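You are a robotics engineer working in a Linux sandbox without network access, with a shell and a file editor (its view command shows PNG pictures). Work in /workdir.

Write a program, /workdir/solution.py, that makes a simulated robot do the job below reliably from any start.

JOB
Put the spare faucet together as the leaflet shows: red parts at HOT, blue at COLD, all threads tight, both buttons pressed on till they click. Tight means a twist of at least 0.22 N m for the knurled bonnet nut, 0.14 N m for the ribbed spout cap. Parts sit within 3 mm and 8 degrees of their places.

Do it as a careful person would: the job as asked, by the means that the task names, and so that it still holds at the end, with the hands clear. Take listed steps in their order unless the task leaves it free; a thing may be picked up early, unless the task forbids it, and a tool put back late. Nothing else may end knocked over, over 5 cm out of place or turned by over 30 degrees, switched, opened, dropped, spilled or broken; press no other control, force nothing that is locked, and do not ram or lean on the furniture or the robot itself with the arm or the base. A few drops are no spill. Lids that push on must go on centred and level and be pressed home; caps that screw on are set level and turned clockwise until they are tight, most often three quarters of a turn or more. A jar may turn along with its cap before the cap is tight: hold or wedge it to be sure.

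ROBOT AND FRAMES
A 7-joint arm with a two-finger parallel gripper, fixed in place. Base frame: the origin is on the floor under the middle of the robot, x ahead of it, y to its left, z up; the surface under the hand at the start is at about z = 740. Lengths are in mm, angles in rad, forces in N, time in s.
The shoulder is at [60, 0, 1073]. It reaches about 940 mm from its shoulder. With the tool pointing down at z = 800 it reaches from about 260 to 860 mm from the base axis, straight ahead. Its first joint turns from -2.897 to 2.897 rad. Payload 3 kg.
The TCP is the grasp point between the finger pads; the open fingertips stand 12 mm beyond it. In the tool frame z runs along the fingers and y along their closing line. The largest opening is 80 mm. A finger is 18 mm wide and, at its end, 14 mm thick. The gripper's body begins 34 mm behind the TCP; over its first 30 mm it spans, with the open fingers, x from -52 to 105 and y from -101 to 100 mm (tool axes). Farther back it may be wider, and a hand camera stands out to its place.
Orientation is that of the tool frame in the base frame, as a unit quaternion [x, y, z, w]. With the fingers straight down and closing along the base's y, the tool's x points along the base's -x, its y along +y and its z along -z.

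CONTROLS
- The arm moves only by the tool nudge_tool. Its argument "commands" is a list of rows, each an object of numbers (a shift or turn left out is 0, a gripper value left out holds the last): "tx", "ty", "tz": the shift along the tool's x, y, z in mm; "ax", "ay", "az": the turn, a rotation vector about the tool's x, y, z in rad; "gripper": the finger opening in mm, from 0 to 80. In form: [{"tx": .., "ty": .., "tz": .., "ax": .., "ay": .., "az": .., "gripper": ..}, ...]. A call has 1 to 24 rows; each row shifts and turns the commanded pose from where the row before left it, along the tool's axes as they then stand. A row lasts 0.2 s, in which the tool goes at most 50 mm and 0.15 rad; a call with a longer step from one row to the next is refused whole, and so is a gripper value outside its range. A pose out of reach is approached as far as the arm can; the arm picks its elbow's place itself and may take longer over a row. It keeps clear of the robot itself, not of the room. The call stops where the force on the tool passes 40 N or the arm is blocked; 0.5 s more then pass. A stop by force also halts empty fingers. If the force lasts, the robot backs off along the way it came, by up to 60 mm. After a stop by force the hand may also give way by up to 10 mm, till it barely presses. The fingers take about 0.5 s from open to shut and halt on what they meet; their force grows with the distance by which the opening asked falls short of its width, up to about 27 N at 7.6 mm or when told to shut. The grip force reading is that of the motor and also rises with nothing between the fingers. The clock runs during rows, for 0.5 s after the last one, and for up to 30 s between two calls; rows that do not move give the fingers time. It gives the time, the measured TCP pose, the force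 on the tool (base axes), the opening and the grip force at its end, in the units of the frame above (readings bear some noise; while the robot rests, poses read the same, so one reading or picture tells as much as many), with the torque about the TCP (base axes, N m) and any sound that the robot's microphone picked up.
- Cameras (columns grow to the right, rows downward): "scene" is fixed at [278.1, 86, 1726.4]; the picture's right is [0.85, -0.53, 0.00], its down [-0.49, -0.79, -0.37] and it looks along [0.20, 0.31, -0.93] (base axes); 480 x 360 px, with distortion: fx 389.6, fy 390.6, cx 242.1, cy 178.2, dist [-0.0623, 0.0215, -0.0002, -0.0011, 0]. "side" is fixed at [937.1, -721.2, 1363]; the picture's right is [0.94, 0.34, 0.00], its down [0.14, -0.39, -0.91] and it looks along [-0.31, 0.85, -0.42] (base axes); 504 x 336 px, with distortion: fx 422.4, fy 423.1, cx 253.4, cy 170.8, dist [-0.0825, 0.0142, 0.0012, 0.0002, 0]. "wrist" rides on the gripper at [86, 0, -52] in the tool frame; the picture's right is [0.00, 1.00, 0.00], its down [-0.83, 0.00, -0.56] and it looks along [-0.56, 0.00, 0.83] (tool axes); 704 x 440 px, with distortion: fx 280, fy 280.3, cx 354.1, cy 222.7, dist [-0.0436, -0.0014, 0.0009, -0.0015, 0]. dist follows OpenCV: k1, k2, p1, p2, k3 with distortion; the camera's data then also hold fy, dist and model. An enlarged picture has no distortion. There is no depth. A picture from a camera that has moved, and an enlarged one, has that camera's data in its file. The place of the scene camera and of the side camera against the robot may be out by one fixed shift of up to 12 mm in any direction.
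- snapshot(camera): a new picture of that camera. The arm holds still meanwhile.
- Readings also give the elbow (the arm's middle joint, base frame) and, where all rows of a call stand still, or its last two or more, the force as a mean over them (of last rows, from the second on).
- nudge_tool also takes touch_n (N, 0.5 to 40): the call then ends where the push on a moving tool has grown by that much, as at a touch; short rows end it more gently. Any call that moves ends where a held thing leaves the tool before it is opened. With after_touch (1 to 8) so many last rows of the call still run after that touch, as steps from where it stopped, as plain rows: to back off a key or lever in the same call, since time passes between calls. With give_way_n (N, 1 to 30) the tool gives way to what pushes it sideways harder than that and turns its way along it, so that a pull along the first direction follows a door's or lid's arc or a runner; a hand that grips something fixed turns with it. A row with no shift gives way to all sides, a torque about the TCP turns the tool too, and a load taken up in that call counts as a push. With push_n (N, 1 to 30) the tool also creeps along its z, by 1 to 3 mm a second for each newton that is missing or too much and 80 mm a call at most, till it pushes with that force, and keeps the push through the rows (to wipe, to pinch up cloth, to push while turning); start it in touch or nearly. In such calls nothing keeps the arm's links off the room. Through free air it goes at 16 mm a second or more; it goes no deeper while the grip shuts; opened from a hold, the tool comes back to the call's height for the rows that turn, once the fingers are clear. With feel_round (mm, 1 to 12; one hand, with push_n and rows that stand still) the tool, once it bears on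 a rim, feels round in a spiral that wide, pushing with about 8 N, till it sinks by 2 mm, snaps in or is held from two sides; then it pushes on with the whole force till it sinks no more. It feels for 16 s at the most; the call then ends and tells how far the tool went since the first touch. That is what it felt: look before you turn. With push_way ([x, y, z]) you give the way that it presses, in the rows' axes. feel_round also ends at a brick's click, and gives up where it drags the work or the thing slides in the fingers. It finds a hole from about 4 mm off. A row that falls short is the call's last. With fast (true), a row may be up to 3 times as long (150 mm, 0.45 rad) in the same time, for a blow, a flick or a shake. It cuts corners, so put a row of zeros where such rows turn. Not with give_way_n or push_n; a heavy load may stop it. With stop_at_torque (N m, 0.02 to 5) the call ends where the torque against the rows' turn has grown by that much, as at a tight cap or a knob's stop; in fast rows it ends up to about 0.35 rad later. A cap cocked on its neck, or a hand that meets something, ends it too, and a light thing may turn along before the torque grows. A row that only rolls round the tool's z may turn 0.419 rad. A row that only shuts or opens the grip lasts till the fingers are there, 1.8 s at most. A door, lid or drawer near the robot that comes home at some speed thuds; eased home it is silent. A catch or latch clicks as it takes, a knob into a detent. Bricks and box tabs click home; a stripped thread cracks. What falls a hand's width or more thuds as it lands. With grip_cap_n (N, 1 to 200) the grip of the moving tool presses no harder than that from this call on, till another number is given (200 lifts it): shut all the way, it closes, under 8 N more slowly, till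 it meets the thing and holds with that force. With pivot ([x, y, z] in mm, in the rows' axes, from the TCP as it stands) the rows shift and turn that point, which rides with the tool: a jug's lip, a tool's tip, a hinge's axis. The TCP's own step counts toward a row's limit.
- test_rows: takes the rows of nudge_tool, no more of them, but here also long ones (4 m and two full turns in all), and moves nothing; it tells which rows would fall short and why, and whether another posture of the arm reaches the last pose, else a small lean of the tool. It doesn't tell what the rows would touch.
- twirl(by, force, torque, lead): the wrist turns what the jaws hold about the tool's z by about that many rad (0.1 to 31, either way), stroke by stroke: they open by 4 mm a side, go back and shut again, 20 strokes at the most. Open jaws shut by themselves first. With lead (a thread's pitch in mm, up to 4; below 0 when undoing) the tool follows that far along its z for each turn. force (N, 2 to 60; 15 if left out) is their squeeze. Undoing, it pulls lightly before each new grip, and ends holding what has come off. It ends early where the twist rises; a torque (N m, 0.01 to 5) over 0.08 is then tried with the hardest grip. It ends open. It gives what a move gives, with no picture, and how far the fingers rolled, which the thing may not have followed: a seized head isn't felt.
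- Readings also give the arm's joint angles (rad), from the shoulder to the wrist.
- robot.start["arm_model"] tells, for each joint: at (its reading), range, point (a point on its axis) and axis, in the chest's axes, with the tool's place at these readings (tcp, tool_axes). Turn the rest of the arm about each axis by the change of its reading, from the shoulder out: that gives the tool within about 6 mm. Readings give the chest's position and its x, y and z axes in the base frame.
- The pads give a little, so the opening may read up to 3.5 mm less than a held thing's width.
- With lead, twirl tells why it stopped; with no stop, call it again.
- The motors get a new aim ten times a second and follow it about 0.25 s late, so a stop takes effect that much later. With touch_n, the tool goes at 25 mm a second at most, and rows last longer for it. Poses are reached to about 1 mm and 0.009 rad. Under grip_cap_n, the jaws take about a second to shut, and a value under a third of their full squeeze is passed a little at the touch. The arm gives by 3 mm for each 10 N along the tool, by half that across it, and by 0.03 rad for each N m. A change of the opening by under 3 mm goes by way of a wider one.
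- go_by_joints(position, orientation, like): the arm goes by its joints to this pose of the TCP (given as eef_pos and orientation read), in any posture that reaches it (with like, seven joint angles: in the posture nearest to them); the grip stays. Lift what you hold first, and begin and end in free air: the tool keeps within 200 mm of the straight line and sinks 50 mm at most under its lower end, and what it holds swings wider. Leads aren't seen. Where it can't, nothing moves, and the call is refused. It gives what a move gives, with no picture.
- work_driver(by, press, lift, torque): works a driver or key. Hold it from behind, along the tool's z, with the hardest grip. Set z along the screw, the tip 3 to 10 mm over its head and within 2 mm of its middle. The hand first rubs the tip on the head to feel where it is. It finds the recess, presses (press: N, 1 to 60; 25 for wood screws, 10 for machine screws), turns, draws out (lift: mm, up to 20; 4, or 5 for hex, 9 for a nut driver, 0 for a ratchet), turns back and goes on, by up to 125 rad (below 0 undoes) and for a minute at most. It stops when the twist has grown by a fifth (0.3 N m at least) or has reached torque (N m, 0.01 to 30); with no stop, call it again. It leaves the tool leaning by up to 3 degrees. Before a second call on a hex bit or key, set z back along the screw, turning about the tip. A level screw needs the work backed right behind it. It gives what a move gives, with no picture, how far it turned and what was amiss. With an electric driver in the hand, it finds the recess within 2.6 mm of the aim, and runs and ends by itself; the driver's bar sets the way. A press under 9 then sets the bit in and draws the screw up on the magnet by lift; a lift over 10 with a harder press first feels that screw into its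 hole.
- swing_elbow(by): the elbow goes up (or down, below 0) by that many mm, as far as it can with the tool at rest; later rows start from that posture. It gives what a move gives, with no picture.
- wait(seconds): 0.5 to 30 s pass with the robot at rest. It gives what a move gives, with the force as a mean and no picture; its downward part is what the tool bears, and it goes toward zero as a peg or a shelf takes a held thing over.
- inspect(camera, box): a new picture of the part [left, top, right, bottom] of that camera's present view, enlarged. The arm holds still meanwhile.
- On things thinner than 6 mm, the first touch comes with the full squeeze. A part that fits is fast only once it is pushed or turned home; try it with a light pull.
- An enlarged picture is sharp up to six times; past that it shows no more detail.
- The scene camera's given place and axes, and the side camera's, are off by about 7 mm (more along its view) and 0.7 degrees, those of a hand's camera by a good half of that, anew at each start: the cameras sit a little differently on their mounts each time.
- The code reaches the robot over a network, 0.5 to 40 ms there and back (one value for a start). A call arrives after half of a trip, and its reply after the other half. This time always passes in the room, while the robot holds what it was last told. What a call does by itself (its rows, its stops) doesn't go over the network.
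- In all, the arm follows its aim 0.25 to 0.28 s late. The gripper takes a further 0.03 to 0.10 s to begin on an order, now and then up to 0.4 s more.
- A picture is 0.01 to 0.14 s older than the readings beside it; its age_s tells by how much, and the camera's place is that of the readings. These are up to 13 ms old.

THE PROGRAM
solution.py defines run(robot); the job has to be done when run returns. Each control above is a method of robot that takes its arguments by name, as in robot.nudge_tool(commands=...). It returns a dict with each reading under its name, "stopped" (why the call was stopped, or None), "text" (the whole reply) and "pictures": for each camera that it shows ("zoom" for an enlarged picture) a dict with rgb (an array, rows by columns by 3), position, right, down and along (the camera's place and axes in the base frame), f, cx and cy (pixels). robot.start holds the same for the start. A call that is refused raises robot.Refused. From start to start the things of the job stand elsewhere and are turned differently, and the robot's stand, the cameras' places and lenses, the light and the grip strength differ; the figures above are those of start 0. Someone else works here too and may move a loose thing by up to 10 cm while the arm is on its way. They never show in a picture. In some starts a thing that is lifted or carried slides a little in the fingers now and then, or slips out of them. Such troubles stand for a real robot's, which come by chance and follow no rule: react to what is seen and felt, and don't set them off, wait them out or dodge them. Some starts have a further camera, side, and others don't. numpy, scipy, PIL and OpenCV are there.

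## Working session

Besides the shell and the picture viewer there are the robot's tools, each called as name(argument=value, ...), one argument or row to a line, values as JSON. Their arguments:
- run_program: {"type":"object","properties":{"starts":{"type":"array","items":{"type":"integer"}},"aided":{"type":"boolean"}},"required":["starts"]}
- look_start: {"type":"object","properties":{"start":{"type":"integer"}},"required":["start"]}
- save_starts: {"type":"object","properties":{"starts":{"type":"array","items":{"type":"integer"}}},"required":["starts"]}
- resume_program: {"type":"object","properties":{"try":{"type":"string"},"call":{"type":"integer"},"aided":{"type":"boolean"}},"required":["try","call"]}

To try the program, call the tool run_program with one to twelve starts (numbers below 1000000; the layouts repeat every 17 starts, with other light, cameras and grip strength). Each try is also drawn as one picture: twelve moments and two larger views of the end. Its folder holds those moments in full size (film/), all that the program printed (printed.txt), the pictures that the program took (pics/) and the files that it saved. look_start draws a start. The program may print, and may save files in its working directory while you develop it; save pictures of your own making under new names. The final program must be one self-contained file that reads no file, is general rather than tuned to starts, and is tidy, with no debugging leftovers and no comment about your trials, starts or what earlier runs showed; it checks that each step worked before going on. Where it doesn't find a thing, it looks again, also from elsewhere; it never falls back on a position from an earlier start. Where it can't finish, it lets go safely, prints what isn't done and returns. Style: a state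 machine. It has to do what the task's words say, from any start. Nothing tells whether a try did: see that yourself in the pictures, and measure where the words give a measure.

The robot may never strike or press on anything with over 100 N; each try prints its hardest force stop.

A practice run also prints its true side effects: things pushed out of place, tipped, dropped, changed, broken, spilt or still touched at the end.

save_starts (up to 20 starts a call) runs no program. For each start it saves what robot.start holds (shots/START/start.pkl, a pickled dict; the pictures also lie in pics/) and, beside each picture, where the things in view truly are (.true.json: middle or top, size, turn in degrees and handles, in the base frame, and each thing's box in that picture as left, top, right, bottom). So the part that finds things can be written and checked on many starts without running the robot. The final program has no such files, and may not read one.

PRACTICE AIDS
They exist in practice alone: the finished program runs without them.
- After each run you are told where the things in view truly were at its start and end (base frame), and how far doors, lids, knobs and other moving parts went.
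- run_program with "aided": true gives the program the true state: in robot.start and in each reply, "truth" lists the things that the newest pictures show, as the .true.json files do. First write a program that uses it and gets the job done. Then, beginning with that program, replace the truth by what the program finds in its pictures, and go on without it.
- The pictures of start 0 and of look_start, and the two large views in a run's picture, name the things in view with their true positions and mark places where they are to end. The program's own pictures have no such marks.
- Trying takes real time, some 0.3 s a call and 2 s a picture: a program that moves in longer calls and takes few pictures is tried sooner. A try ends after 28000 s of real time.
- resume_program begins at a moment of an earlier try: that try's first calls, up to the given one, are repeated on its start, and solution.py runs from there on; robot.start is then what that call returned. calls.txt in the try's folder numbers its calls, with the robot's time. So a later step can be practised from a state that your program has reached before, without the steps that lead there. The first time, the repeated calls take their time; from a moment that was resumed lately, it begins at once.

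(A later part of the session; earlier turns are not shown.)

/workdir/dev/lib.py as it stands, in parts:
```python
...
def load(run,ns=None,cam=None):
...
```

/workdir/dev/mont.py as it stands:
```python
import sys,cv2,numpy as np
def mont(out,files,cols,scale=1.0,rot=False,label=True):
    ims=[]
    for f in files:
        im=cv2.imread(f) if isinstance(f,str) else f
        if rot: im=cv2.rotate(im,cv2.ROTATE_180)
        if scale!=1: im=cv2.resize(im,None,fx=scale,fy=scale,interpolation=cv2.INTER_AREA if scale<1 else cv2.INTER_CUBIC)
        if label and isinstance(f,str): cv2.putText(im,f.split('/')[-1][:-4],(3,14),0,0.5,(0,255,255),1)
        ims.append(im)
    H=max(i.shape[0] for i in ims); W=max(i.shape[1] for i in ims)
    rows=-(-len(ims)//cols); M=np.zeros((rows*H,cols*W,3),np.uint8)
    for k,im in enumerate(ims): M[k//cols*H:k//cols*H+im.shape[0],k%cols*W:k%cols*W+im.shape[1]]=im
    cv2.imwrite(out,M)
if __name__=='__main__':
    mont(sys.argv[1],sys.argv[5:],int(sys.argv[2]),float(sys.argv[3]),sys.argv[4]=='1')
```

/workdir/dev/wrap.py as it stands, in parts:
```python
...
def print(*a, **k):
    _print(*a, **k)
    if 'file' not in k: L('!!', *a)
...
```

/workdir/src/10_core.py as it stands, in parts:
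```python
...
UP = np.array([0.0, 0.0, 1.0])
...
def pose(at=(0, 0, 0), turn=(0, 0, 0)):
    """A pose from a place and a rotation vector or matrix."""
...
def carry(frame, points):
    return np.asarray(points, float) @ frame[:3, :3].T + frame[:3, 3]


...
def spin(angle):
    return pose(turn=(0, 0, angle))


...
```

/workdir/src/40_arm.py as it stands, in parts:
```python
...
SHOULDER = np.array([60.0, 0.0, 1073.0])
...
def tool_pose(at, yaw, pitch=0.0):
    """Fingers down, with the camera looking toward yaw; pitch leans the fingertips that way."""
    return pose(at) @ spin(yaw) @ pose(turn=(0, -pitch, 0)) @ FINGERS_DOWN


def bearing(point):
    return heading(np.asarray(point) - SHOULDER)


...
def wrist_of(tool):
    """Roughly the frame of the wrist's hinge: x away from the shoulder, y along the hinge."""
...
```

```bash
cd /workdir; cat src/65_bench.py
```

```text
# ----------------------------------------------------------------- the bench

class Trouble(Exception):
    """A move or a check went wrong; the message tells how."""


class Bench:
    """The arm among the things on the table: what is known of them, and how to get about."""

    def __init__(self, robot):
        self.arm, self.room = Arm(robot), Room()
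        self.body, self.chart = None, None
        self.leaflets, self.rest = [], []
        self.loose, self.fitted, self.mistakes = [], [], []

    @property
    def floor(self):
        """The height of the table as the hand camera sees it."""
        return self.body[2, 3]

    @property
    def ahead(self):
        return heading(self.body[:3, 0])

    def things(self, without=None):
        return [(BODY, self.body), *self.rest, *(part.thing for part in self.fitted + self.loose if part is not without)]

    def turning(self, tool):
        """How far the wrist has to turn to get to a pose."""
        return abs(twist_of(tool) - twist_of(self.arm.aim))

    def travel(self, goal, load=NO_POINTS, gap=None):
        """Goes to a pose through free air, no higher and no further round than it must."""
        start, width, things = self.arm.aim, max(self.arm.gap, gap or 0), self.things()
        middle = carry(self.body, (-120, 0, 0))
        middle += level(bearing(middle)) * max(0, 450 - np.linalg.norm((middle - SHOULDER)[:2]))
        routes = [(0.0, [goal])]
        for extra in (0, 30, 60, 100, 160):
            height = max(start[2, 3], goal[2, 3]) + extra
            up, over = (backed(tool, (tool[2, 3] - height) / min(tool[2, 2], -0.7)) for tool in (start, goal))
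            routes.append((1 + extra / 40, [up, over, goal]))
            for share in (0, 1):
                turns = [pose((*middle[:2], height)) @ spin(share * wrap(bearing(middle) - bearing(tool[:3, 3])))
                         @ pose(turn=tool[:3, :3]) for tool in (up, over)]
                routes.append((4 + extra / 40, [up, *turns, over, goal]))

        def clearance(route):
            path = [tool for a, b in zip([start, *route], route) for tool in glide(a, b, 15.0, 0.15)]
            path = [raised(tool, -8) for tool in path if np.linalg.norm(tool - start) > 0.1]
            if not all(in_reach(tool, slack=1) for tool in path):
                return -np.inf
            return self.room.clearance(path, width, things, load) + 2

        route = best_of(routes, clearance)
        if route is None:
            raise Trouble("there is no clear way for the hand")
        self.go(*route, gap=gap, settle=1)

    def go(self, *goals, **options):
        """A move that nothing should stop."""
        stopped = self.arm.move(*goals, **options)
        short = np.linalg.norm(self.arm.tool[:3, 3] - goals[-1][:3, 3])
        if short > 2.5:
            self.arm.aim = self.arm.tool
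        if stopped or short > 12:
            raise Trouble(f"a move fell short ({stopped or 'out of reach'})")

    def view_from(self, target, distance, wishes):
        """Takes the camera to the best of some (cost, yaw, slant) views of a target; tells if one was clear."""
        tools = [(cost, vantage(target, distance, yaw, slant)) for cost, yaw, slant in wishes]
        tool = best_of([(cost + 0.5 * self.turning(tool), tool) for cost, tool in tools if in_reach(tool, slack=-1)],
                       lambda tool: self.room.clearance([raised(tool, -15)], 80, self.things()) - 3)
        if tool is not None:
            self.travel(tool, gap=80)
        return tool is not None

    def view_from_above(self, target, distance, squarely=0.0):
        """squarely: how much it matters that the picture lies along the table."""
        return self.view_from(target, distance, [(15 * slant + squarely * abs(np.sin(turn)), self.ahead + turn, slant)
                                                 for turn in np.arange(12) * np.pi / 6
                                                 for slant in (0.0, 0.15, 0.3, 0.5, 0.7)])

    def view_about(self, target, distance, yaw, slant):
        return self.view_from(target, distance, [(6 * abs(turn) + 20 * abs(more), yaw + turn, slant + more)
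                                                 for turn in np.arange(-0.9, 1, 0.3) for more in (0, -0.15, 0.15)])

    def look_round(self, target, distance, radius, slant):
        """Pictures of a place from up to three sides."""
        turns = (-1.4, 0.7, 2.8) if twist_of(self.arm.aim) < 0.7 else (2.8, 0.7, -1.4)
        return [self.arm.look(target, radius) for turn in turns
                if self.view_about(target, distance, bearing(target) + turn, slant)]

    def survey(self, width=400.0, spacing=230.0):
        """Pictures of the table from above, to this width on both sides of the faucet."""
        low, high = np.maximum(self.chart.low + (110, 150), (-310, -width)), self.chart.high - 150
        ys = spaced(low[1], min(high[1], width), spacing)
        targets = [carry(self.body, (x, y, 0)) for row, x in enumerate(spaced(low[0], width - 340, spacing)[::-1])
                   for y in ys[::(-1) ** row]]
        return [self.arm.look(target, 155) for target in targets if self.view_from_above(target, 300, squarely=4)]

    def draw_chart(self, views):
        self.chart = Chart(self.body, views)
        self.leaflets = self.chart.leaflets()
        self.room.furniture = self.chart.walls() + self.leaflets

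    def take_stock(self, views, wanted):
        """Finds the wanted parts (a Counter of kinds) afresh where these views show the table."""
        self.loose = [part for part in self.loose if not showing(views, *part.thing)]
        known = [(BODY, self.body), *self.leaflets, *(part.thing for part in self.fitted)]
        self.rest = find_rest(views, self.floor, known) or self.rest

        def admit(finds):
            parts, self.loose = self.loose + finds, []
            for part in sorted(parts, key=lambda part: -part.score):
                if (part.score > 0.35 and sum(other.kind is part.kind for other in self.loose) < wanted[part.kind]
                        and not any(part.near(other) for other in self.mistakes if other.kind is part.kind)
                        and not any(part.near(other) or part.gap_to(other) < -2.5 for other in self.loose)):
                    self.loose.append(part)

        def sure():
            return [part for part in self.loose if part.score > 0.52]

        def missing():
            return wanted - Counter(part.kind for part in sure())

        if SWING_SPOUT in missing():
            admit([part for part in find_spout(views, self.floor, known) if part.score > 0.52])
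        for fallen in (False, True):
            others = known + self.rest + [part.thing for part in sure()]
            admit([part for kind in missing() if kind is not SWING_SPOUT
                   for part in find_round(views, kind, self.floor, others, fallen)])
        unseen = [box for box in self.room.clutter if not showing(views, *box)]
        self.room.clutter = unseen + Chart(self.body, views).clutter(self.things() + self.leaflets)

    def free_spots(self, part, turn):
        """Roomy places near a part where it could be set down with this tilt, as (cost, pose) pairs."""
        shape, low, high = part.kind.shape, self.chart.low, self.chart.high
        local = lattice(np.arange(low[0], high[0], 10), np.arange(low[1], high[1], 10), [8])[:, :, 0]
        grid = carry(self.body, local)
        free = np.min([other.distance(carry(inverse(frame), grid))
                       for other, frame in self.things(part) + self.room.clutter + self.room.furniture], axis=0)
        free = np.minimum(free, np.minimum(local[..., :2] - low, (100, high[1]) - local[..., :2]).min(-1) - 30)
        places = grid[::2, ::2].reshape(-1, 3) - 8 * UP
        far = (np.linalg.norm(places - part.middle, axis=1) / 60
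               + np.maximum(abs(np.linalg.norm((places - SHOULDER)[:, :2], axis=1) - 500) - 70, 0) / 12)
        spots = []
        for yaw in np.arange(12) * np.pi / 6:
            frame = laid(shape, spin(yaw) @ turn, np.zeros(3))
            points = carry(inverse(self.body), places[:, None] + carry(frame, shape.hull[::11]))
            spare = remap(free.astype(np.float32), (points[..., 1::-1] - low[::-1]) / 10).min(1)
            costs = np.where(spare > 8, far + np.maximum(55 - spare, 0) / 4, np.inf)
            spots += [(costs[k] + 0.3 * abs(wrap(yaw)), pose(places[k]) @ frame)
                      for k in np.argsort(costs)[:3] if np.isfinite(costs[k])]
        return spots


# ---------------------------------------------------------- planning a grasp

@dataclass(eq=False)
class Grasp:
    """A way to take a part: its pose in the tool's frame, the width held, and the opening before."""
    held: np.ndarray
    width: float
    opening: float

    def tool_at(self, frame):
        return frame @ inverse(self.held)


def lowest(tool, gap):
    """The heights of the lowest point of the fingers, and of the rest of the hand."""
    return (min(carry(tool, finger.hull)[:, 2].min() for finger in finger_shapes(round(gap))),
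            carry(tool, hand_points())[:, 2].min())


def grasps_of(part, hold):
    """(cost, grasp) pairs for one hold of a part; the fingers always close level."""
    at, axis = carry(part.frame, hold.at), part.frame[:3, :3] @ hold.axis
    if abs(axis[2]) > 0.99:
        count = min(2 * part.kind.ways, 24)
        yaws, depth = heading(part.frame[:3, 0]) + np.arange(count) * 2 * np.pi / count, hold.depth
    else:
        yaws, depth = heading(axis) + np.array([0, np.pi]), min(hold.depth, 6.0)
    deepest = max(at[2] + depth - FINGERTIP - 1.0, TABLE + 1.8) if abs(axis[2]) > 0.7 else TABLE + 1.8
    options = []
    for yaw in yaws:
        for pitch in 0.105 * np.arange(-8, 7):
            tool = backed(tool_pose(at, yaw, pitch), depth)
            tool = raised(tool, max(deepest - lowest(tool, hold.width)[0], 0))
            if in_reach(tool) and in_reach(backed(tool, HOVER)):
                options += [(cost, Grasp(inverse(tool) @ part.frame, hold.width, hold.width + wider))
                            for cost, wider in ((0.0, 14), (2.5, 7))]
    return options


HOVER = 70.0


def lean_of(tool):
    return angle_between(tool[:3, 2], -UP)


class Planner:
    """Chooses how to take a part and how to hold the hand where it is to go."""

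    def __init__(self, bench, part):
        self.bench, self.part, self.things = bench, part, bench.things(part)
        self.spots = {}

    def room_to_take(self, grasp):
        tool, room = grasp.tool_at(self.part.frame), self.bench.room
        spare = min(room.clearance([tool], grasp.opening, self.things),
                    3 * (distance_to([self.part.thing], carry(tool, hand_points())) - 3))
        if spare <= 0:
            return spare
        way_out = [backed(tool, distance) for distance in (8, 20, 35, HOVER)]
        load = np.concatenate([carry(at @ grasp.held, self.part.kind.shape.hull) for at in way_out])
        return min(spare, room.clearance(way_out, grasp.opening, self.things), 4 * distance_to(self.things, load))

    def sight_to_take(self, grasp):
        """Counts a part that is hidden from the camera on the way in like a lack of room."""
        eye = carry(backed(grasp.tool_at(self.part.frame), 20), CAMERA_MOUNT[:3, 3])
        points = carry(self.part.frame, self.part.kind.shape.hull[::9])
        hidden = np.any([shape.hides(carry(inverse(frame), points), carry(inverse(frame), eye))
                         for shape, frame in self.things], axis=0)
        return AMPLE - 8 * hidden.mean()

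    def seating(self, grasp, seat):
        """The best turn of a seat (a pose on the table under a post) for this grasp, and the room there."""
        kind, twist = self.part.kind, twist_of(grasp.tool_at(self.part.frame))

        def room(frame):
            tools = [grasp.tool_at(raised(frame, height)) for height in (kind.entered, kind.meets + 30)]
            if not all(map(in_reach, tools)):
                return -np.inf
            return 4 * self.bench.room.clearance(tools, grasp.width + 8, self.things)

        frames = [seat @ spin(2 * np.pi * k / kind.ways) for k in range(kind.ways)]
        frame = best_of([(0.3 * abs(twist_of(grasp.tool_at(frame)) - twist), frame) for frame in frames], room)
        return frame, -np.inf if frame is None else room(frame)

    def to_fit(self, seat):
        """A grasp with which the part can go straight onto its seat, or None."""
        options = []
        for cost, grasp in grasps_of(self.part, self.part.kind.holds[0]) if self.part.tilt < 0.6 else ():
            tool, lean = grasp.tool_at(self.part.frame), lean_of(grasp.tool_at(seat))
            if lean < 0.56:
                options.append((cost + 9 * lean + 3 * lean_of(tool) + 0.4 * self.bench.turning(tool), grasp))
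        return best_of(options, self.room_to_take, self.sight_to_take, lambda grasp: self.seating(grasp, seat)[1])

    def righting(self, grasp):
        """The best tilt in which this grasp can set the part down, how far it then drops, and a cost."""
        frame, kind = pose(turn=self.part.frame[:3, :3]), self.part.kind
        whole = turn_of(swing(frame[:3, :3] @ kind.up, UP))
        if self.part.tilt > 2.4:
            tool = grasp.tool_at(frame)
            whole = tool[:3, 1] * np.pi / 2 * np.sign(np.cross(tool[:3, 2], -UP) @ tool[:3, 1] + 1e-6)
        options = []
        for share in (1, 0.94, 0.88, 0.82, 0.76, 0.7, 0):
            turn = pose(turn=share * whole) @ frame
            tool = grasp.tool_at(laid(kind.shape, turn, np.zeros(3)))
            tips, hand = lowest(tool, grasp.width + 8)
            drop, askew = max(1.8 - tips, 4 - hand, 0), (1 - share) * np.linalg.norm(whole)
            options.append((min(20 * askew, 22) + 0.6 * drop + 2 * lean_of(tool), share, drop, turn))
        cost, _, drop, turn = min(options, key=lambda option: option[0])
        return turn, drop, cost

    def parking(self, grasp):
        """The best pose at which this grasp can set the part down on the table, and the room there."""
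        turn, drop, _ = self.righting(grasp)
        key = tuple(np.round(turn[2, :3], 2))
        if key not in self.spots:
            self.spots[key] = self.bench.free_spots(self.part, turn)

        def room(frame):
            tools = [backed(grasp.tool_at(frame), distance) for distance in (0, 30, HOVER)]
            if not all(in_reach(tool, slack=-1) for tool in tools):
                return -np.inf
            return self.bench.room.clearance(tools, grasp.width + 8, self.things)

        frame = best_of([(cost, raised(spot, drop)) for cost, spot in self.spots[key]], room)
        return frame, -np.inf if frame is None else room(frame)

    def to_park(self):
        """A grasp with which the part can be set down in the open, upright if that can be done; or None."""
        holds = self.part.kind.holds if self.part.tilt > 0.6 else self.part.kind.holds[:1]
        options = [(cost + self.righting(grasp)[2] + 3 * lean_of(tool) + 0.2 * self.bench.turning(tool), grasp)
                   for hold in holds for cost, grasp in grasps_of(self.part, hold)
                   for tool in [grasp.tool_at(self.part.frame)]]
        return best_of(options, self.room_to_take, lambda grasp: self.parking(grasp)[1])
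```

```bash
cd /workdir; cat src/70_job.py
```

```text
# ------------------------------------------------------------------- the job

class State(Enum):
    FIND_FAUCET = auto()
    SURVEY = auto()
    CALIBRATE = auto()
    CHOOSE = auto()
    SEARCH = auto()
    LOCATE = auto()
    PLAN = auto()
    APPROACH = auto()
    GRASP = auto()
    PARK = auto()
    CARRY = auto()
    INSERT = auto()
    CHECK = auto()
    SCREW = auto()
    PRESS = auto()
    NEXT_STEP = auto()
    AIM_SPOUT = auto()
    RECOVER = auto()
    WITHDRAW = auto()
    DONE = auto()


HOT, MIDDLE, COLD = 1, 0, -1
POSTS = {HOT: "HOT", MIDDLE: "middle", COLD: "COLD"}
LEAFLET = [(RUBBER_SEAT, HOT), (RUBBER_SEAT, COLD), (CARTRIDGES[RED], HOT), (CARTRIDGES[BLUE], COLD),
           (BONNET_NUT, HOT), (BONNET_NUT, COLD), (CHROME_BELL, HOT), (CHROME_BELL, COLD),
           (ACRYLIC_KNOB, HOT), (ACRYLIC_KNOB, COLD), (BUTTONS[RED], HOT), (BUTTONS[BLUE], COLD),
           (BRASS_DIVERTER, MIDDLE), (NYLON_RING, MIDDLE), (SWING_SPOUT, MIDDLE), (SPOUT_CAP, MIDDLE)]
TIGHT = {BONNET_NUT: 0.22, SPOUT_CAP: 0.14}
THREAD_LEAD = 1.4
PATIENCE = 8


class Job:
    """The state machine: each state is the method of the same name, and returns the next state."""

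    def __init__(self, robot):
        self.robot, self.bench = robot, Bench(robot)
        self.arm = self.bench.arm
        self.steps = list(LEAFLET)
        self.hot_side, self.stems, self.views = 1, {}, []
        self.part = self.grip = self.goal = self.lost_at = None
        self.holding = self.parks = False
        self.tries, self.faults = Counter(), []

    def run(self):
        state = State.FIND_FAUCET
        while state is not State.DONE:
            self.tries[state] += 1
            try:
                state = getattr(self, state.name.lower())()
            except (Trouble, self.robot.Refused) as trouble:
                print(f"{state.name}: {trouble}")
                state = State.DONE if state is State.WITHDRAW else State.RECOVER
            if state is not State.DONE and (self.tries[State.RECOVER] > PATIENCE or self.tries[state] > 3 * PATIENCE):
                state = State.WITHDRAW
        undone = self.faults + [f"{kind.name} on the {POSTS[post]} post" for kind, post in self.steps]
        print("Not done: " + "; ".join(undone) if undone else "The faucet is put together.")

    @property
    def kind(self):
        return self.steps[0][0]

    @property
    def wanted(self):
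        return Counter(kind for kind, _ in self.steps)

    def post(self, which):
        return self.bench.body @ pose((0, which * self.hot_side * VALVE_SPAN, 0))

    @property
    def seat(self):
        """The pose, on the table under this step's post, of the part as it has to be turned."""
        kind, which = self.steps[0]
        return self.post(which) @ spin(self.stems[which] if kind is ACRYLIC_KNOB else np.pi)

    @property
    def load(self):
        return carry(self.grip.held, self.part.kind.shape.hull)

    # ---- getting to know the table

    def find_faucet(self):
        bench, arm, sightings = self.bench, self.arm, []
        bench.go(raised(arm.aim, max(0, TABLE + 330 - arm.aim[2, 3])))
        for name in ("scene", "wrist"):
            picture = self.robot.snapshot(camera=name)["pictures"][name]
            camera = arm.camera if name == "wrist" else Camera()
            camera.balance(picture["rgb"])
            sightings.append(spot_body(View(picture, camera)))
        sightings = sorted((sighting for sighting in sightings if sighting[1] > 0.03), key=lambda s: -s[1])
        if not sightings:
            bench.go(tool_pose(SHOULDER + 420 * level(bearing(arm.aim[:3, 3]) / 2), attitude(arm.aim)[1]))
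            raise Trouble("the faucet is not in sight")
        bench.body = sightings[(self.tries[State.FIND_FAUCET] - 1) % len(sightings)][0]
        bench.view_from_above(carry(bench.body, (-70, 0, 0)), 400, squarely=4)
        self.views = [arm.snapshot()]
        arm.camera.balance(self.views[0].rgb)
        body, self.hot_side = body_by_dots(arm.look(carry(bench.body, 30 * UP), 150), bench.body)
        if body is None:
            raise Trouble("the faucet's red and blue dots are not where it seemed to be")
        bench.body = body
        bench.draw_chart(self.views)
        return State.SURVEY

    def survey(self):
        self.views += self.bench.survey()
        self.bench.draw_chart(self.views)
        return State.CALIBRATE

    def calibrate(self):
        bench, views = self.bench, []
        tops = [carry(self.post(which), VALVE_TOP * UP) for which in (HOT, COLD)]
        for turn, slant in ((2.6, 0.05), (1.2, 0.45), (0, 0.85), (-1.1, 0.45)):
            if bench.view_about(carry(bench.body, (-20, 0, 45)), 200, bench.ahead + turn, slant):
                views += [self.arm.look(top - 20 * UP - 18 * bench.body[:3, 0], 48) for top in tops]
        for top in tops:
            views += bench.look_round(top, 150, 30, 0.55)
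        if len(views) < 6:
            raise Trouble("there is no room to look at the faucet")
        bench.body = calibrate(views, bench.body, self.hot_side)
        if likeness(views, BODY, bench.body) < 0.5:
            raise Trouble("the close pictures of the faucet do not agree")
        bench.draw_chart(self.views)
        bench.take_stock(self.views[1:], self.wanted)
        self.views = None
        return State.CHOOSE

    # ---- getting hold of a part

    def choose(self):
        parts = [part for part in self.bench.loose if part.kind is self.kind]
        if not parts:
            return State.SEARCH
        self.part = max(parts, key=lambda part: part.score - 0.1 * part.tilt)
        return State.LOCATE

    def search(self):
        """Looks round the place where a part went missing, or else over more and more of the table."""
        bench = self.bench
        if self.lost_at is not None:
            views = bench.look_round(np.array([*self.lost_at[:2], bench.floor]), 290, 150, 0.2)
        else:
            self.tries["survey"] += 1
            if self.tries["survey"] > 3:
                return State.WITHDRAW
            views = bench.survey(340 + 60 * self.tries["survey"], 250 - 30 * self.tries["survey"])
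        self.lost_at = None
        bench.take_stock(views, self.wanted)
        return State.CHOOSE

    def lose_part(self):
        self.bench.loose.remove(self.part)
        self.lost_at = self.part.middle
        return State.SEARCH

    def locate(self):
        """Makes sure of a part from close by: from above, and from the sides too unless it plainly stands."""
        bench, part = self.bench, self.part
        size, others = part.kind.shape.size, bench.things(part)
        if part.kind is SWING_SPOUT or not part.stands(bench.floor):
            views = bench.look_round(part.middle, 150 + size, size + 18, 0.4)
        else:
            bench.view_from_above(part.middle, 210)
            views = [self.arm.look(part.middle, size + 12)]
        seen = find_again(views, part, bench.floor, others)
        if seen.score < SURE:
            if any(part.near(other) for other in self.tries if isinstance(other, Part) and other.kind is part.kind):
                bench.mistakes.append(part)
            self.tries[part] += 1
            return self.lose_part()
        part.frame, part.score = seen.frame, seen.score
        if part.kind is ACRYLIC_KNOB:
            part.frame = quarter_turn(views, KNOB, part.frame, others)
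        return State.PLAN

    def plan(self):
        """Takes the part to fit it; or else to set it down handier; or else moves what is in its way."""
        part = self.part
        neighbours = sorted((other for other in self.bench.loose if other is not part), key=part.gap_to)
        if not neighbours or part.gap_to(neighbours[0]) > 1.5 or neighbours[0].middle[2] < part.middle[2] + 5:
            planner = Planner(self.bench, part)
            self.grip = planner.to_fit(self.seat) if part.kind is self.kind else None
            self.parks = self.grip is None
            self.grip = self.grip or planner.to_park()
            if self.grip:
                return State.APPROACH
        if not neighbours or part.gap_to(neighbours[0]) > 45:
            raise Trouble(f"there is no way to take the {part.kind.name}")
        self.part = neighbours[0]
        return State.LOCATE

    def approach(self):
        bench, part = self.bench, self.part
        tool = self.grip.tool_at(part.frame)
        bench.travel(backed(tool, HOVER), gap=self.grip.opening)
        near = carry(self.grip.held, part.kind.shape.hull)
        bench.go(backed(tool, FINGERTIP + 8 - near[abs(near[:, 0]) < 25, 2].min()), step=20, settle=1)
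        seen = find_again([self.look_at(part.kind, part.frame)], part, bench.floor, bench.things(part), shifted=True)
        if seen.score < SURE - 0.12:
            bench.go(backed(tool, HOVER))
            return self.lose_part()
        moved = np.linalg.norm(seen.middle - part.middle)
        if moved > 2.5:
            bench.go(backed(tool, HOVER))
            part.frame = seen.frame
            return State.LOCATE
        return State.GRASP

    def grasp(self):
        bench, arm, part, grip = self.bench, self.arm, self.part, self.grip
        tool = raised(grip.tool_at(part.frame), TABLE - bench.floor)
        arm.trim(backed(tool, (tool[:3, 3] - arm.tool[:3, 3]) @ tool[:3, 2]), within=1.0)
        if arm.move(tool, step=5, touch_n=5) or arm.trim(tool):
            raise Trouble(f"the fingers met something beside the {part.kind.name}")
        arm.grip(0)
        if abs(arm.gap + 1 - grip.width) > 3.5:
            raise Trouble(f"the fingers did not close on the {part.kind.name}")
        self.holding = True
        bench.loose.remove(part)
        view = self.look_at(part.kind, part.frame)
        held = inverse(view.tool) @ part.frame
        held = pose((0, -carry(held, carry(inverse(grip.held), np.zeros(3)))[1], 0)) @ held
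        grip.held = inverse(view.tool) @ fit([view], part.kind.shape, view.tool @ held, JUST_TAKEN, 2.0,
                                             bench.things(), axes=backed(view.tool, -PAD_MIDDLE))
        bench.go(backed(tool, 10), backed(tool, HOVER), step=20)
        return State.PARK if self.parks else State.CARRY

    def look_at(self, kind, frame):
        """A close picture of a part; of the spout, of its hub and the tube next to it."""
        if kind is SWING_SPOUT:
            return self.arm.look(carry(frame, (20, 0, 20)), 48)
        return self.arm.look(carry(frame, kind.shape.middle), kind.shape.size + 8)

    def look_in_hand(self):
        """Sees whether the part has slid in the fingers, and by how much."""
        kind, grip = self.part.kind, self.grip
        if self.arm.gap < 2:
            raise Trouble(f"the {kind.name} has slipped out of the fingers")
        view = self.look_at(kind, self.arm.tool @ grip.held)
        before = view.tool @ grip.held
        self.part.frame = find_in_hand(view, kind, before, self.bench.things())
        grip.held = inverse(view.tool) @ self.part.frame
        return np.linalg.norm(carry(self.part.frame, kind.shape.hull) - carry(before, kind.shape.hull), axis=1).max()

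    def let_go(self, distance):
        self.arm.grip(self.arm.gap + 9)
        self.holding = False
        self.bench.go(backed(self.arm.aim, 8), backed(self.arm.aim, distance), step=20, settle=1)

    def park(self):
        """Sets the held part down in the open, as upright as the hand can."""
        bench, part = self.bench, self.part
        self.look_in_hand()
        goal = Planner(bench, part).parking(self.grip)[0]
        if goal is None:
            raise Trouble(f"there is no free place for the {part.kind.name}")
        tool = raised(self.grip.tool_at(goal), TABLE - bench.floor)
        bench.travel(backed(tool, HOVER), self.load)
        bench.go(raised(tool, 15), step=15)
        self.arm.move(tool, step=2, touch_n=3)
        self.let_go(HOVER)
        part.frame = goal
        if part.tilt < 0.6:
            upright = swing(goal[:3, :3] @ part.kind.up, UP) @ pose(turn=goal[:3, :3])
            part.frame = laid(part.kind.shape, upright, np.array([*part.middle[:2], bench.floor]))
        bench.loose.append(part)
        bench.take_stock(bench.look_round(part.middle, 260, 60 + part.kind.shape.size, 0.25), self.wanted)
        return State.CHOOSE

    # ---- putting it on

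    def carry(self):
        self.goal = Planner(self.bench, self.part).seating(self.grip, self.seat)[0]
        if self.goal is None or lean_of(self.grip.tool_at(self.goal)) > 0.7:
            return State.PARK
        self.bench.travel(self.tool_over(self.kind.meets + 30), self.load)
        self.bench.go(self.tool_over(self.kind.meets + 12), step=10)
        return State.CARRY if self.look_in_hand() > 4 else State.INSERT

    def tool_over(self, height):
        """The tool pose that has the held part on its post's axis at this height."""
        return self.grip.tool_at(raised(self.goal, height))

    @property
    def depth(self):
        """The height of the held part's underside over the table."""
        return (self.arm.tool @ self.grip.held)[2, 3] - self.bench.floor

    def insert(self):
        arm, kind = self.arm, self.kind
        self.bench.go(self.tool_over(kind.meets + 4), step=5)
        arm.trim(self.tool_over(kind.meets + 4), within=0.35)
        arm.move(self.tool_over(max(kind.lands, kind.entered - 8) - 2), step=2.5, touch_n=6)
        if self.depth > kind.entered:
            down = [float(v) for v in -arm.tool[2, :3]]
            arm.nudge([{}] * 3, push_n=8, feel_round=3, push_way=down)
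            arm.move(raised(arm.aim, kind.lands - 2 - self.depth), step=2.5, touch_n=6)
        if self.depth > kind.entered:
            self.bench.go(raised(arm.aim, kind.meets + 30 - self.depth), step=10)
            print(f"INSERT: the {kind.name} did not go on")
            return State.CARRY if self.tries[State.INSERT] % 2 and self.look_in_hand() > 0 else State.PARK
        self.let_go(45)
        return State.CHECK

    def height_seen(self):
        """The height at which a new picture shows this step's part on its post, or None."""
        kind, others = self.kind, self.bench.things()
        frame = raised(self.goal, kind.lands)
        views = [self.look_at(kind, frame)]
        frame = swept(views, kind, frame, np.arange(kind.home - kind.lands - 1, 14, 0.5)[:, None] * UP, others).frame
        frame = fit(views, kind.shape, frame, (0.05, 0.05, 3, 0, 0, 0.05 * (kind.ways < 24)), 1.2, others,
                    axes=pose(frame[:3, 3]))
        self.part.frame, self.part.score = frame, likeness(views, kind.shape, frame, others)
        return frame[2, 3] - self.bench.floor

    def check(self):
        self.height_seen()
        if self.kind in TIGHT:
            return State.SCREW
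        return State.PRESS if self.kind in BUTTONS.values() else State.NEXT_STEP

    def screw(self):
        """Turns the nut or cap down, stroke by stroke, then tightens it slowly against the torque reading."""
        bench, arm, kind = self.bench, self.arm, self.kind
        hold, foot = kind.holds[0], self.seat[:3, 3] * (1, 1, 0) + TABLE * UP

        def tool(twist, height):
            return tool_pose(foot + (height + hold.at[2] + PAD_MIDDLE) * UP, bearing(foot) + twist)

        def turn(angle, step, torque):
            row = {"az": step, "tz": step * THREAD_LEAD / (2 * np.pi)}
            stopped = arm.nudge([row] * int(angle / step), stop_at_torque=torque)
            arm.grip(hold.width + 9)
            if stopped and "torque" not in stopped:
                raise Trouble(f"the {kind.name} could not be turned ({stopped})")
            return bool(stopped)

        def take(height):
            back = attitude(tool(first, height))[1] - attitude(arm.aim)[1]
            count = int(np.ceil(abs(back) / 0.4))
            arm.nudge([{"az": float(-back / count)} for _ in range(count)])
            bench.go(tool(first, height), step=10)
            arm.trim(tool(first, height))
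            arm.grip(0)
            if abs(arm.gap + 1 - hold.width) > 3.5:
                raise Trouble(f"the {kind.name} is not on its post")

        twists = np.arange(*TWIST_RANGE, 0.15)[1:]
        clear = [in_reach(at) and bench.room.clearance([at], hold.width + 9, bench.things()) > 1
                 for at in (tool(twist, kind.home) for twist in twists)]
        last, first = twists[blobs_of(np.array([clear]))[0][[0, -1], 1]]
        bench.travel(tool(first, kind.lands + 45), gap=hold.width + 9)
        height = kind.lands
        for _ in range(int(40 / (first - last))):
            take(height)
            if turn(first - last, 0.3, 0.11) and height < kind.home + 2.2:
                break
            height = max(height - (first - twist_of(arm.tool)) * THREAD_LEAD / (2 * np.pi), kind.home)
        reached = 0.0
        for torque in (0.3, 0.3, 0.26, 0.235, TIGHT[kind] + 0.02):
            if reached <= torque:
                take(kind.home)
                reached = max(reached, torque * turn(0.73, 0.03, torque))
        bench.go(backed(arm.aim, 45), step=20, settle=1)
        self.height_seen()
        if reached < TIGHT[kind]:
            self.faults.append(f"the {kind.name} on the {POSTS[self.steps[0][1]]} post is not tight")
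        return State.NEXT_STEP

    def press(self):
        """Presses the button on with the shut fingertips till it clicks."""
        bench, arm, kind = self.bench, self.arm, self.kind
        top = self.seat[:3, 3] * (1, 1, 0) + (TABLE + kind.home + 14 + FINGERTIP) * UP
        tools = [tool_pose(top, bearing(top) + twist) for twist in np.arange(*TWIST_RANGE, 0.25)]
        tool = best_of([(bench.turning(tool), tool) for tool in tools if in_reach(tool)],
                       lambda tool: bench.room.clearance([raised(tool, 8)], 0, bench.things()))
        bench.travel(raised(tool, 35), gap=0)
        arm.sounds.clear()
        for force in (25, 34):
            bench.go(raised(tool, 7), step=10)
            arm.trim(raised(tool, 7))
            arm.move(raised(tool, -14), step=1, touch_n=force)
            if arm.sounds:
                break
        bench.go(raised(tool, 35), step=10)
        arm.grip(40)
        self.height_seen()
        if not arm.sounds:
            self.faults.append(f"the {kind.name} did not click")
        return State.NEXT_STEP

    def next_step(self):
        bench = self.bench
        if self.kind is BONNET_NUT:
            stem = raised(self.post(self.steps[0][1]), CARTRIDGES[RED].home)
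            views = bench.look_round(carry(stem, STEM.middle), 135, 18, 0.5)
            self.stems[self.steps[0][1]] = heading(quarter_turn(views, STEM, stem, ())[:3, 0]) - bench.ahead
        bench.fitted.append(Part(self.kind, raised(self.goal, self.kind.home)))
        self.steps.pop(0)
        self.tries.clear()
        return State.CHOOSE if self.steps else State.AIM_SPOUT

    def aim_spout(self):
        return State.WITHDRAW

    # ---- when something goes wrong, and at the end

    def recover(self):
        return State.WITHDRAW

    def withdraw(self):
        self.arm.move(backed(self.arm.aim, 80))
        return State.DONE


def run(robot):
    Job(robot).run()
```

```bash
cd /workdir; cat dev/wrap.py dev/lib.py dev/ed.py dev/build.sh dev/t12.py dev/t10.py; ls runs/013_start8
```

```text
# ---- dev wrapper
import pickle as _pk, traceback as _tb, time as _time, sys as _sys
np.set_printoptions(precision=2, suppress=True, linewidth=200)
_LOG = open('log.txt', 'w')
_N = [0]
def L(*a): print(*a, file=_LOG, flush=True)
_view_of = Arm.view_of
def _vo(self, picture):
    v = _view_of(self, picture); _N[0] += 1; v.number = _N[0]
    p = {k: x for k, x in picture.items() if k != 'rgb'}
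    p['png'] = cv2.imencode('.png', picture['rgb'])[1]
    f = _sys._getframe(2)
    _pk.dump(dict(picture=p, tool=self.tool, gap=self.gap, error=self.camera.error, cast=self.camera.cast, time=self.reply['time'], by=f.f_code.co_name), open(f'v{_N[0]:03d}.pkl', 'wb'))
    L(f'  pic {_N[0]} by {f.f_code.co_name}')
    return v
Arm.view_of = _vo
_call = Arm.call
def _c(self, control, **a):
    s = _call(self, control, **a); r = self.reply; lean, yaw = attitude(self.tool)
    L(f"    t{r['time']:.0f} n{len(a.get('commands', []))} {({k: v for k, v in a.items() if k != 'commands'}) or ''} p{r['eef_pos']} yaw{yaw:.2f} lean{np.linalg.norm(lean):.2f} F{r['force']} Mz{r['moment'][2]} g{r['finger_gap']}/{r['grip_force']}", r.get('heard') or '', (s or '')[:70])
    return s
Arm.call = _c
_run = run
def run(robot):
    t = _time.time()
    try: _run(robot)
    except Exception: print(_tb.format_exc()[-900:])
    print(f'real {_time.time() - t:.0f}s cpu {_time.process_time():.0f}s pics {_N[0]}')
def _f(fr): return f"{fr[:3,3]} yaw{np.degrees(heading(fr[:3,0])):.1f} tilt{np.degrees(angle_between(fr[:3,2],UP)):.1f}"
def _state(name):
    m = getattr(Job, name)
    def w(self):
        L(f"{name.upper()} {self.steps[0][0].name if self.steps else ''} call{_CALLS[0]}"); t = _time.process_time(); _JOB[:] = [self]
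        if name in ('choose', 'search', 'plan', 'aim_spout'): _save(self)
        s = m(self); p = self.part
        if name in ('calibrate', 'search', 'park'):
            L('  body', _f(self.bench.body), 'err', self.arm.camera.error[:3, 3], 'clutter', len(self.bench.room.clutter), 'leaflets', len(self.bench.leaflets), 'rest', len(self.bench.rest))
            for q in self.bench.loose: L('   stock', q.kind.name, _f(q.frame), f'{q.score:.2f}')
        if name in ('locate', 'check', 'screw', 'press'): L('  => part', p.kind.name, _f(p.frame), f'h{p.frame[2,3]-self.bench.floor:.1f} score {p.score:.2f}')
        if name in ('plan', 'grasp', 'carry') and self.grip: L('  => held', self.grip.held[:3, 3], self.grip.held[:3, 2], self.grip.opening, 'parks' * self.parks)
        if name == 'next_step' and len(self.steps) in (10, 11): L('  => stems', {k: round(np.degrees(v + self.bench.ahead) % 90, 1) for k, v in self.stems.items()})
        if _time.process_time() - t > 3: L(f'  cpu {_time.process_time() - t:.0f}')
        return s
    setattr(Job, name, w)
_JOB = []; _CALLS = [0]
for _s in State:
    if _s is not State.DONE: _state(_s.name.lower())
_KINDS = {k.name: k for k, _ in LEAFLET}
def _save(j):
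    b = j.bench; P = lambda ps: [(p.kind.name, p.frame, p.score) for p in ps]; B = lambda ts: [([(q.bounds, q.frame) for q in s.pieces], f) for s, f in ts]
    _pk.dump(dict(body=b.body, low=b.chart.low, high=b.chart.high, leaflets=B(b.leaflets), furniture=B(b.room.furniture), clutter=B(b.room.clutter), rest=[f for _, f in b.rest], loose=P(b.loose), fitted=P(b.fitted), mistakes=P(b.mistakes), left=len(j.steps), hot=j.hot_side, stems=j.stems, error=j.arm.camera.error, cast=j.arm.camera.cast, aim=j.arm.aim, lens={k: (np.zeros((440, 704, 0)) if k == 'rgb' else v) for k, v in j.arm.lens.items()}, lost=j.lost_at, part=b.loose.index(j.part) if j.part in b.loose else None, reply={k: j.arm.reply[k] for k in ('eef_pos', 'orientation', 'finger_gap', 'time')}), open(f's{_CALLS[0]:04d}.pkl', 'wb'))
def _restore(robot, d):
    robot.start.setdefault('pictures', {}); robot.start['pictures'] = {'wrist': d['lens']}
    j = Job(robot); b = j.bench; P = lambda ps: [Part(_KINDS[n], f, s) for n, f, s in ps]; B = lambda ts: [(Shape(*[Block(*q, frame=g) for q, g in s]), f) for s, f in ts]
    b.body = d['body']; b.chart = Chart.__new__(Chart); b.chart.low, b.chart.high, b.chart.body = d['low'], d['high'], d['body']
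    b.leaflets, b.room.furniture, b.room.clutter = B(d['leaflets']), B(d['furniture']), B(d['clutter']); b.rest = [(SPOUT_REST, f) for f in d['rest']]
    b.loose, b.fitted, b.mistakes = P(d['loose']), P(d['fitted']), P(d['mistakes']); j.steps = LEAFLET[16 - d['left']:]; j.hot_side, j.stems, j.views = d['hot'], d['stems'], None
    j.arm.camera.error, j.arm.camera.cast, j.arm.aim, j.lost_at = d['error'], d['cast'], d['aim'], d['lost']; j.part = None if d['part'] is None else b.loose[d['part']]
    return j
_fa = find_again
def find_again(views, part, *a, **k):
    r = _fa(views, part, *a, **k); L('  again', part.kind.name, r.middle - part.middle, f'{r.score:.2f}'); _note(views, part.kind, r.frame); return r
def _note(views, kind, frame):
    for v in views: _NOTES[v.number] = (kind.name, frame)
    _pk.dump(_NOTES, open('notes.pkl', 'wb'))
_NOTES = {}
_fh = find_in_hand
def find_in_hand(view, kind, frame, others):
    _note([view], kind, frame); r = _fh(view, kind, frame, others); T = inverse(view.tool)
    L('  inhand', (T @ r)[:3, 3] - (T @ frame)[:3, 3], turn_of(T @ r @ inverse(T @ frame)), f'{edge_share(view, kind.shape, frame, others) or 0:.2f} -> {edge_share(view, kind.shape, r, others) or 0:.2f}'); _note([view], kind, r); return r
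_la = Job.look_at
def _l(self, kind, frame, *a):
    v = _la(self, kind, frame, *a); _note([v], kind, frame); return v
Job.look_at = _l
class _R:
    def __init__(s, r): s._r = r; s.start = dict(r.start); s.Refused = r.Refused
    def __getattr__(s, n):
        f = getattr(s._r, n)
        def g(**k): _CALLS[0] += 1; return f(**k)
        return g
_print = print
def print(*a, **k):
    _print(*a, **k)
    if 'file' not in k: L('!!', *a)
_run2 = run
def run(robot): _run2(_R(robot))
import sys,pickle,glob,json,time,os
for _f in sorted(glob.glob('/workdir/src/[0-9]*.py')): exec(compile(open(_f).read(),_f,'exec'))
sys.path.insert(0,'/workdir/dev')
from mont import mont
np.set_printoptions(precision=2,suppress=True,linewidth=200)
PAL=np.array([[90,160,90],[255,255,255],[0,0,0],[0,0,255],[255,60,0],[0,200,255],[60,100,150],[200,0,200],[60,60,60]],np.uint8)
def truth_of(i):
    T={}
    for c in ('scene','wrist','side'):
        for t in json.load(open(f'/workdir/shots/{i%17}/pics/000_{c}.true.json'))['things']: T[(t['name'],tuple(t['centre']))]=t
    return list(T.values())
def draw(view,things,im=None,col=(0,0,255),k=1):
    im=view.rgb[...,::-1].copy() if im is None else im
    for shape,frame in things:
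        for u in view.outline(shape,frame,gap=1.2)[1]: cv2.circle(im,tuple(np.round(((u+.5)*k-.5)).astype(int)),0 if view.scale(frame[:3,3])*k<3 else 1,col,-1)
    return im
class _A(Arm):
    def __init__(s,d,cam): s.d=d; s.camera=cam
    tool=property(lambda s:s.d['tool']); gap=property(lambda s:s.d['gap'])
def load(run,ns=None,cam=None):
    fs=sorted(glob.glob(f'/workdir/runs/{run}/v[0-9]*.pkl'))
    if cam is None:
        cam=Camera(); d=pickle.load(open(fs[-1],'rb')); cam.error=d['error']; cam.cast=d['cast']
    out=[]
    for k,f in enumerate(fs,1):
        if ns is not None and k not in ns: continue
        d=pickle.load(open(f,'rb')); d['picture']['rgb']=cv2.imdecode(d['picture']['png'],1)
        v=_A(d,cam).view_of(d['picture']); v.d=d; v.number=k; out.append(v)
    return out
def bgr(v): return v.rgb[...,::-1].copy()
import re
def body_of(run):
    t=open(f'/workdir/runs/{run}/printed.txt').read()
    m=re.search(r'cal \d+ \[(.*?)\] (\S+)',t); return pose([float(x) for x in m[1].split()])@spin(float(m[2]))
RUNS={int(r.split('start')[1]):r.split('/')[-1] for r in sorted(glob.glob('/workdir/runs/01[234]_*')) if 'cal ' in open(r+'/printed.txt').read()}
def split(vs):
    return [v for v in vs if v.focal<800 and v.number!=2],[v for v in vs if v.focal>=800 and v.number>2]
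def split(i,vs):
    if RUNS[i].startswith('012'): return vs[:1]+vs[10:],vs[2:10]
    return vs[:1]+vs[2:-9],vs[-9:]
_x=np.load('/workdir/dev/fix_mix.npy'); CAM0=Camera(); CAM0.error=pose(_x[:3],_x[3:6]/100)
def old(f):
    p=pickle.load(open(f'/workdir/runs/{f}.pkl','rb')); v=View(p,CAM0)
    v.tool=pose(p['tcp'],(v.told@inverse(CAMERA_MOUNT))[:3,:3]); v.told=v.tool@CAMERA_MOUNT; return v
KN={'rubber seat':RUBBER_SEAT,'red cartridge':CARTRIDGES[RED],'blue cartridge':CARTRIDGES[BLUE],'knurled bonnet nut':BONNET_NUT,'chrome bell':CHROME_BELL,'acrylic knob':ACRYLIC_KNOB,'red button':BUTTONS[RED],'blue button':BUTTONS[BLUE],'brass diverter':BRASS_DIVERTER,'nylon ring':NYLON_RING,'ribbed spout cap':SPOUT_CAP}
def crop(v,c,n=100,k=2,things=(),label='',tints=False):
    im=PAL[v.tints] if tints else bgr(v); u=v.project(c)
    im=cv2.warpAffine(im,np.array([[k,0,k*(n/2-u[0])],[0,k,k*(n/2-u[1])]]),(int(n*k),int(n*k)),flags=cv2.INTER_NEAREST if tints else cv2.INTER_CUBIC)
    for s,f in things:
        for p in v.outline(s,f)[1]: cv2.circle(im,tuple(np.round((p-u+n/2)*k).astype(int)),0 if k*v.scale(c)<4 else 1,(0,0,255),-1)
    cv2.putText(im,label,(2,12),0,.45,(0,255,255)); return im
def sub(f,a,b):
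    f='/workdir/src/'+[x for x in __import__('os').listdir('/workdir/src') if x.startswith(str(f))][0]
    s=open(f).read(); assert s.count(a)>=1,(f,a); open(f,'w').write(s.replace(a,b,1))
def between(f,a,b,new):
    f='/workdir/src/'+[x for x in __import__('os').listdir('/workdir/src') if x.startswith(str(f))][0]
    s=open(f).read(); i=s.index(a); j=s.index(b,i) if b else len(s); open(f,'w').write(s[:i]+new+s[j:])
#!/bin/bash
cd /workdir; cat src/[0-9]*.py > solution.py; for f in "$@"; do cat $f >> solution.py; done; python3 -m py_compile solution.py && wc -l solution.py
exec(open('/workdir/dev/lib.py').read())
class Rb: pass
for i in map(int,sys.argv[1:]):
    vs=load(RUNS[i]); sv,cv=split(i,vs); r=Rb(); r.start=pickle.load(open(f'shots/{i}/start.pkl','rb')); j=Job(r); b=j.bench; b.body=body_of(RUNS[i]); b.draw_chart(sv); t0=time.time()
    b.take_stock(sv[1:],j.wanted); T=truth_of(i); o=f'{i} {time.time()-t0:.0f}s n{len(b.loose)} rest{len(b.rest)} cl{len(b.room.clutter)} lf{len(b.leaflets)}:'
    for p in b.loose:
        e=min(np.linalg.norm(p.middle-t['centre']) for t in T if KN.get(t['name'],SWING_SPOUT) is p.kind); t0=time.time()
        post=[w for k,w in LEAFLET if k is p.kind][0]; pl=Planner(b,p); g=pl.to_fit(j.post(post)@spin(np.pi)); park=g is None; g=g or pl.to_park(); dt=time.time()-t0
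        l=lean_of(g.tool_at(p.frame)) if g else 9; room=pl.room_to_take(g) if g else 0
        if e>2 or p.score<.5 or park or l>.25 or room<3 or dt>3: o+=f" [{p.kind.name} e{e:.0f} s{p.score:.2f} lean{l:.2f} room{room:.1f} {dt:.0f}s"+(' PARK %.1f %.1f'%pl.righting(g)[1:] if park and g else '')+']'
    print(o,flush=True)
exec(open('/workdir/dev/lib.py').read())
KN={'rubber seat':RUBBER_SEAT,'red cartridge':CARTRIDGES[RED],'blue cartridge':CARTRIDGES[BLUE],'knurled bonnet nut':BONNET_NUT,'chrome bell':CHROME_BELL,'acrylic knob':ACRYLIC_KNOB,'red button':BUTTONS[RED],'blue button':BUTTONS[BLUE],'brass diverter':BRASS_DIVERTER,'nylon ring':NYLON_RING,'ribbed spout cap':SPOUT_CAP}
print({k.name:np.degrees(k.tilts) for k in KN.values()})
for i in sorted(RUNS):
    vs=load(RUNS[i]); sv,cv=split(i,vs); b=body_of(RUNS[i]); T=truth_of(i)
    ch=Chart(b,sv); known=[(BODY,b)]+ch.leaflets(); t0=time.time(); r=find_rest(sv[1:],b[2,3],known); known+=r; o=f'{i} rest {(inverse(b)@r[0][1])[:2,3].round() if r else None} '
    for n,k in KN.items():
        ps=find_round(sv[1:],k,b[2,3],known); tt=[np.array(t['centre']) for t in T if t['name']==n]; o+=f'|{n.split()[-1][:3]}'
        for c in tt:
            m=[p for p in ps if np.linalg.norm(p.middle-c)<12]
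            p=max(m,key=lambda p:p.score) if m else None; e=np.linalg.norm((p.middle-c)[:2]) if m else 0
            o+=f' {p.score*100:.0f}'+(f'(e{e:.1f})' if e>1.2 else '') if m else ' --'
        f=[p.score for p in ps if all(np.linalg.norm(p.middle-c)>=12 for c in tt)]
        if f and max(f)>.3: o+=f' F{max(f)*100:.0f}'
    print(o,f'{time.time()-t0:.0f}s')
calls.txt
film
film.png
log.txt
pics
printed.txt
solution.py
v001.pkl
v002.pkl
v003.pkl
v004.pkl
v005.pkl
v006.pkl
v007.pkl
v008.pkl
v009.pkl
v010.pkl
v011.pkl
v012.pkl
v013.pkl
v014.pkl
v015.pkl
v016.pkl
v017.pkl
v018.pkl
v019.pkl
v020.pkl
v021.pkl
v022.pkl
v023.pkl
```

```bash
cd /workdir; cat > dev/t13.py <<'EOF'
exec(open('/workdir/dev/lib.py').read())
for name,(x,y,yaw) in {'8':(710,255,0),'7':(321.8,682.1,np.pi/4),'15':(710,155,0),'6':(255,-660,-np.pi/2),'11':(392.7,611.3,np.pi/4),'0':(610,255,0)}.items():
    b=pose((x,y,740))@spin(yaw)
    for s in (-1,0,1):
        p=carry(b,(0,s*101.6,0)); o=f'{name} {s} r={np.linalg.norm((p-SHOULDER)[:2]):.0f}'
        for h in (75,110,150):
            t=tool_pose(p+h*UP,bearing(p)); o+=f' {np.linalg.norm(wrist_of(t)[:3,3]-SHOULDER):.0f}'
        print(o)
r=pickle.load(open('shots/0/start.pkl','rb')); print(r['arm_model'])
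EOF
python3 dev/t13.py; cat runs/013_start8/printed.txt | head -30
```

```text
8 -1 r=668 582 580 580
8 0 r=698 612 610 611
8 1 r=741 655 654 654
7 -1 r=696 610 608 608
7 0 r=731 645 643 643
7 1 r=778 691 690 690
15 -1 r=652 566 564 565
15 0 r=668 582 580 581
15 1 r=699 613 611 611
6 -1 r=667 581 579 579
6 0 r=688 602 600 601
6 1 r=724 638 636 636
11 -1 r=674 589 587 587
11 0 r=696 610 608 608
11 1 r=731 645 643 644
0 -1 r=571 486 483 484
0 0 r=606 521 518 519
0 1 r=655 570 568 568
{'at': [1.0362, -0.06528, 0.0281, 2.11743, 0.00209, 1.08943, 1.06308], 'range': [[-2.86234, 2.86234], [-1.72788, 1.72788], [-2.86234, 2.86234], [0.10472, 3.03687], [-2.86234, 2.86234], [-0.57596, 3.12414], [-3.64774, 2.07694]], 'point': [[60.0, 0.0, 0.0], [60.0, 0.0, 0.0], [49.5, -17.7, 315.3], [89.4, 54.3, 320.7], [273.3, 385.2, 216.0], [273.3, 385.2, 216.0], [316.0, 462.1, 109.0]], 'axis': [[0.0, 0.0, 1.0], [-0.8605, 0.5095, 0.0], [-0.0332, -0.0561, 0.9979], [-0.8744, 0.4852, -0.0018], [0.4308, 0.7746, -0.4631], [-0.874, 0.486, 0.0], [0.0, -0.0001, -1.0]], 'slides': [False, False, False, False, False, False, False], 'tcp': [316.0, 462.1, 9.0], 'tool_axes': [[-1.0, -0.0002, 0.0], [-0.0002, 1.0, -0.0001], [0.0, -0.0001, -1.0]]}
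rough [705. 250. 740.] 0.44904085993766785 dots [710.86 250.99 740.  ] -0.00017111163178884503 1
[-294. -549.] [240. 315.] 4
[-333. -681.] [240. 327.] 6
cal 8 [710.05 254.98 740.67] 0.0013661922961548745 [0.7  0.2  0.47] [-0.    0.01 -0.  ] [0.93, 0.92, 0.91, 0.9, 0.92, 0.96, 0.93, 0.93]
real 48s cpu 4s pics 23
```

look_start(
  start=8,
)

```text
time: 0.0
eef_pos: [436.6, 6.0, 1049.1]
orientation: [0.0, 1.0, 0.0, 0.0]
force: [-0.1, 0.1, -0.2]
moment: [0.0, 0.02, 0.0]
finger_gap: 80.0
grip_force: 0.1
joint angles: [0.005, -0.506, 0.009, 2.634, 0.005, 1.014, 0.01]
elbow: [-19.5, -0.0, 1386.6]
chest position: [0.0, 0.1, 1073.0]
chest axes: [[1.0, 0.0, 0.0], [0.0, 1.0, 0.0], [0.0, 0.0, 1.0]]
pictures: runs/014_start8/pics/000_scene.png, runs/014_start8/pics/000_wrist.png, runs/014_start8/pics/000_side.png
```

View /workdir/runs/014_start8/pics/000_scene.png

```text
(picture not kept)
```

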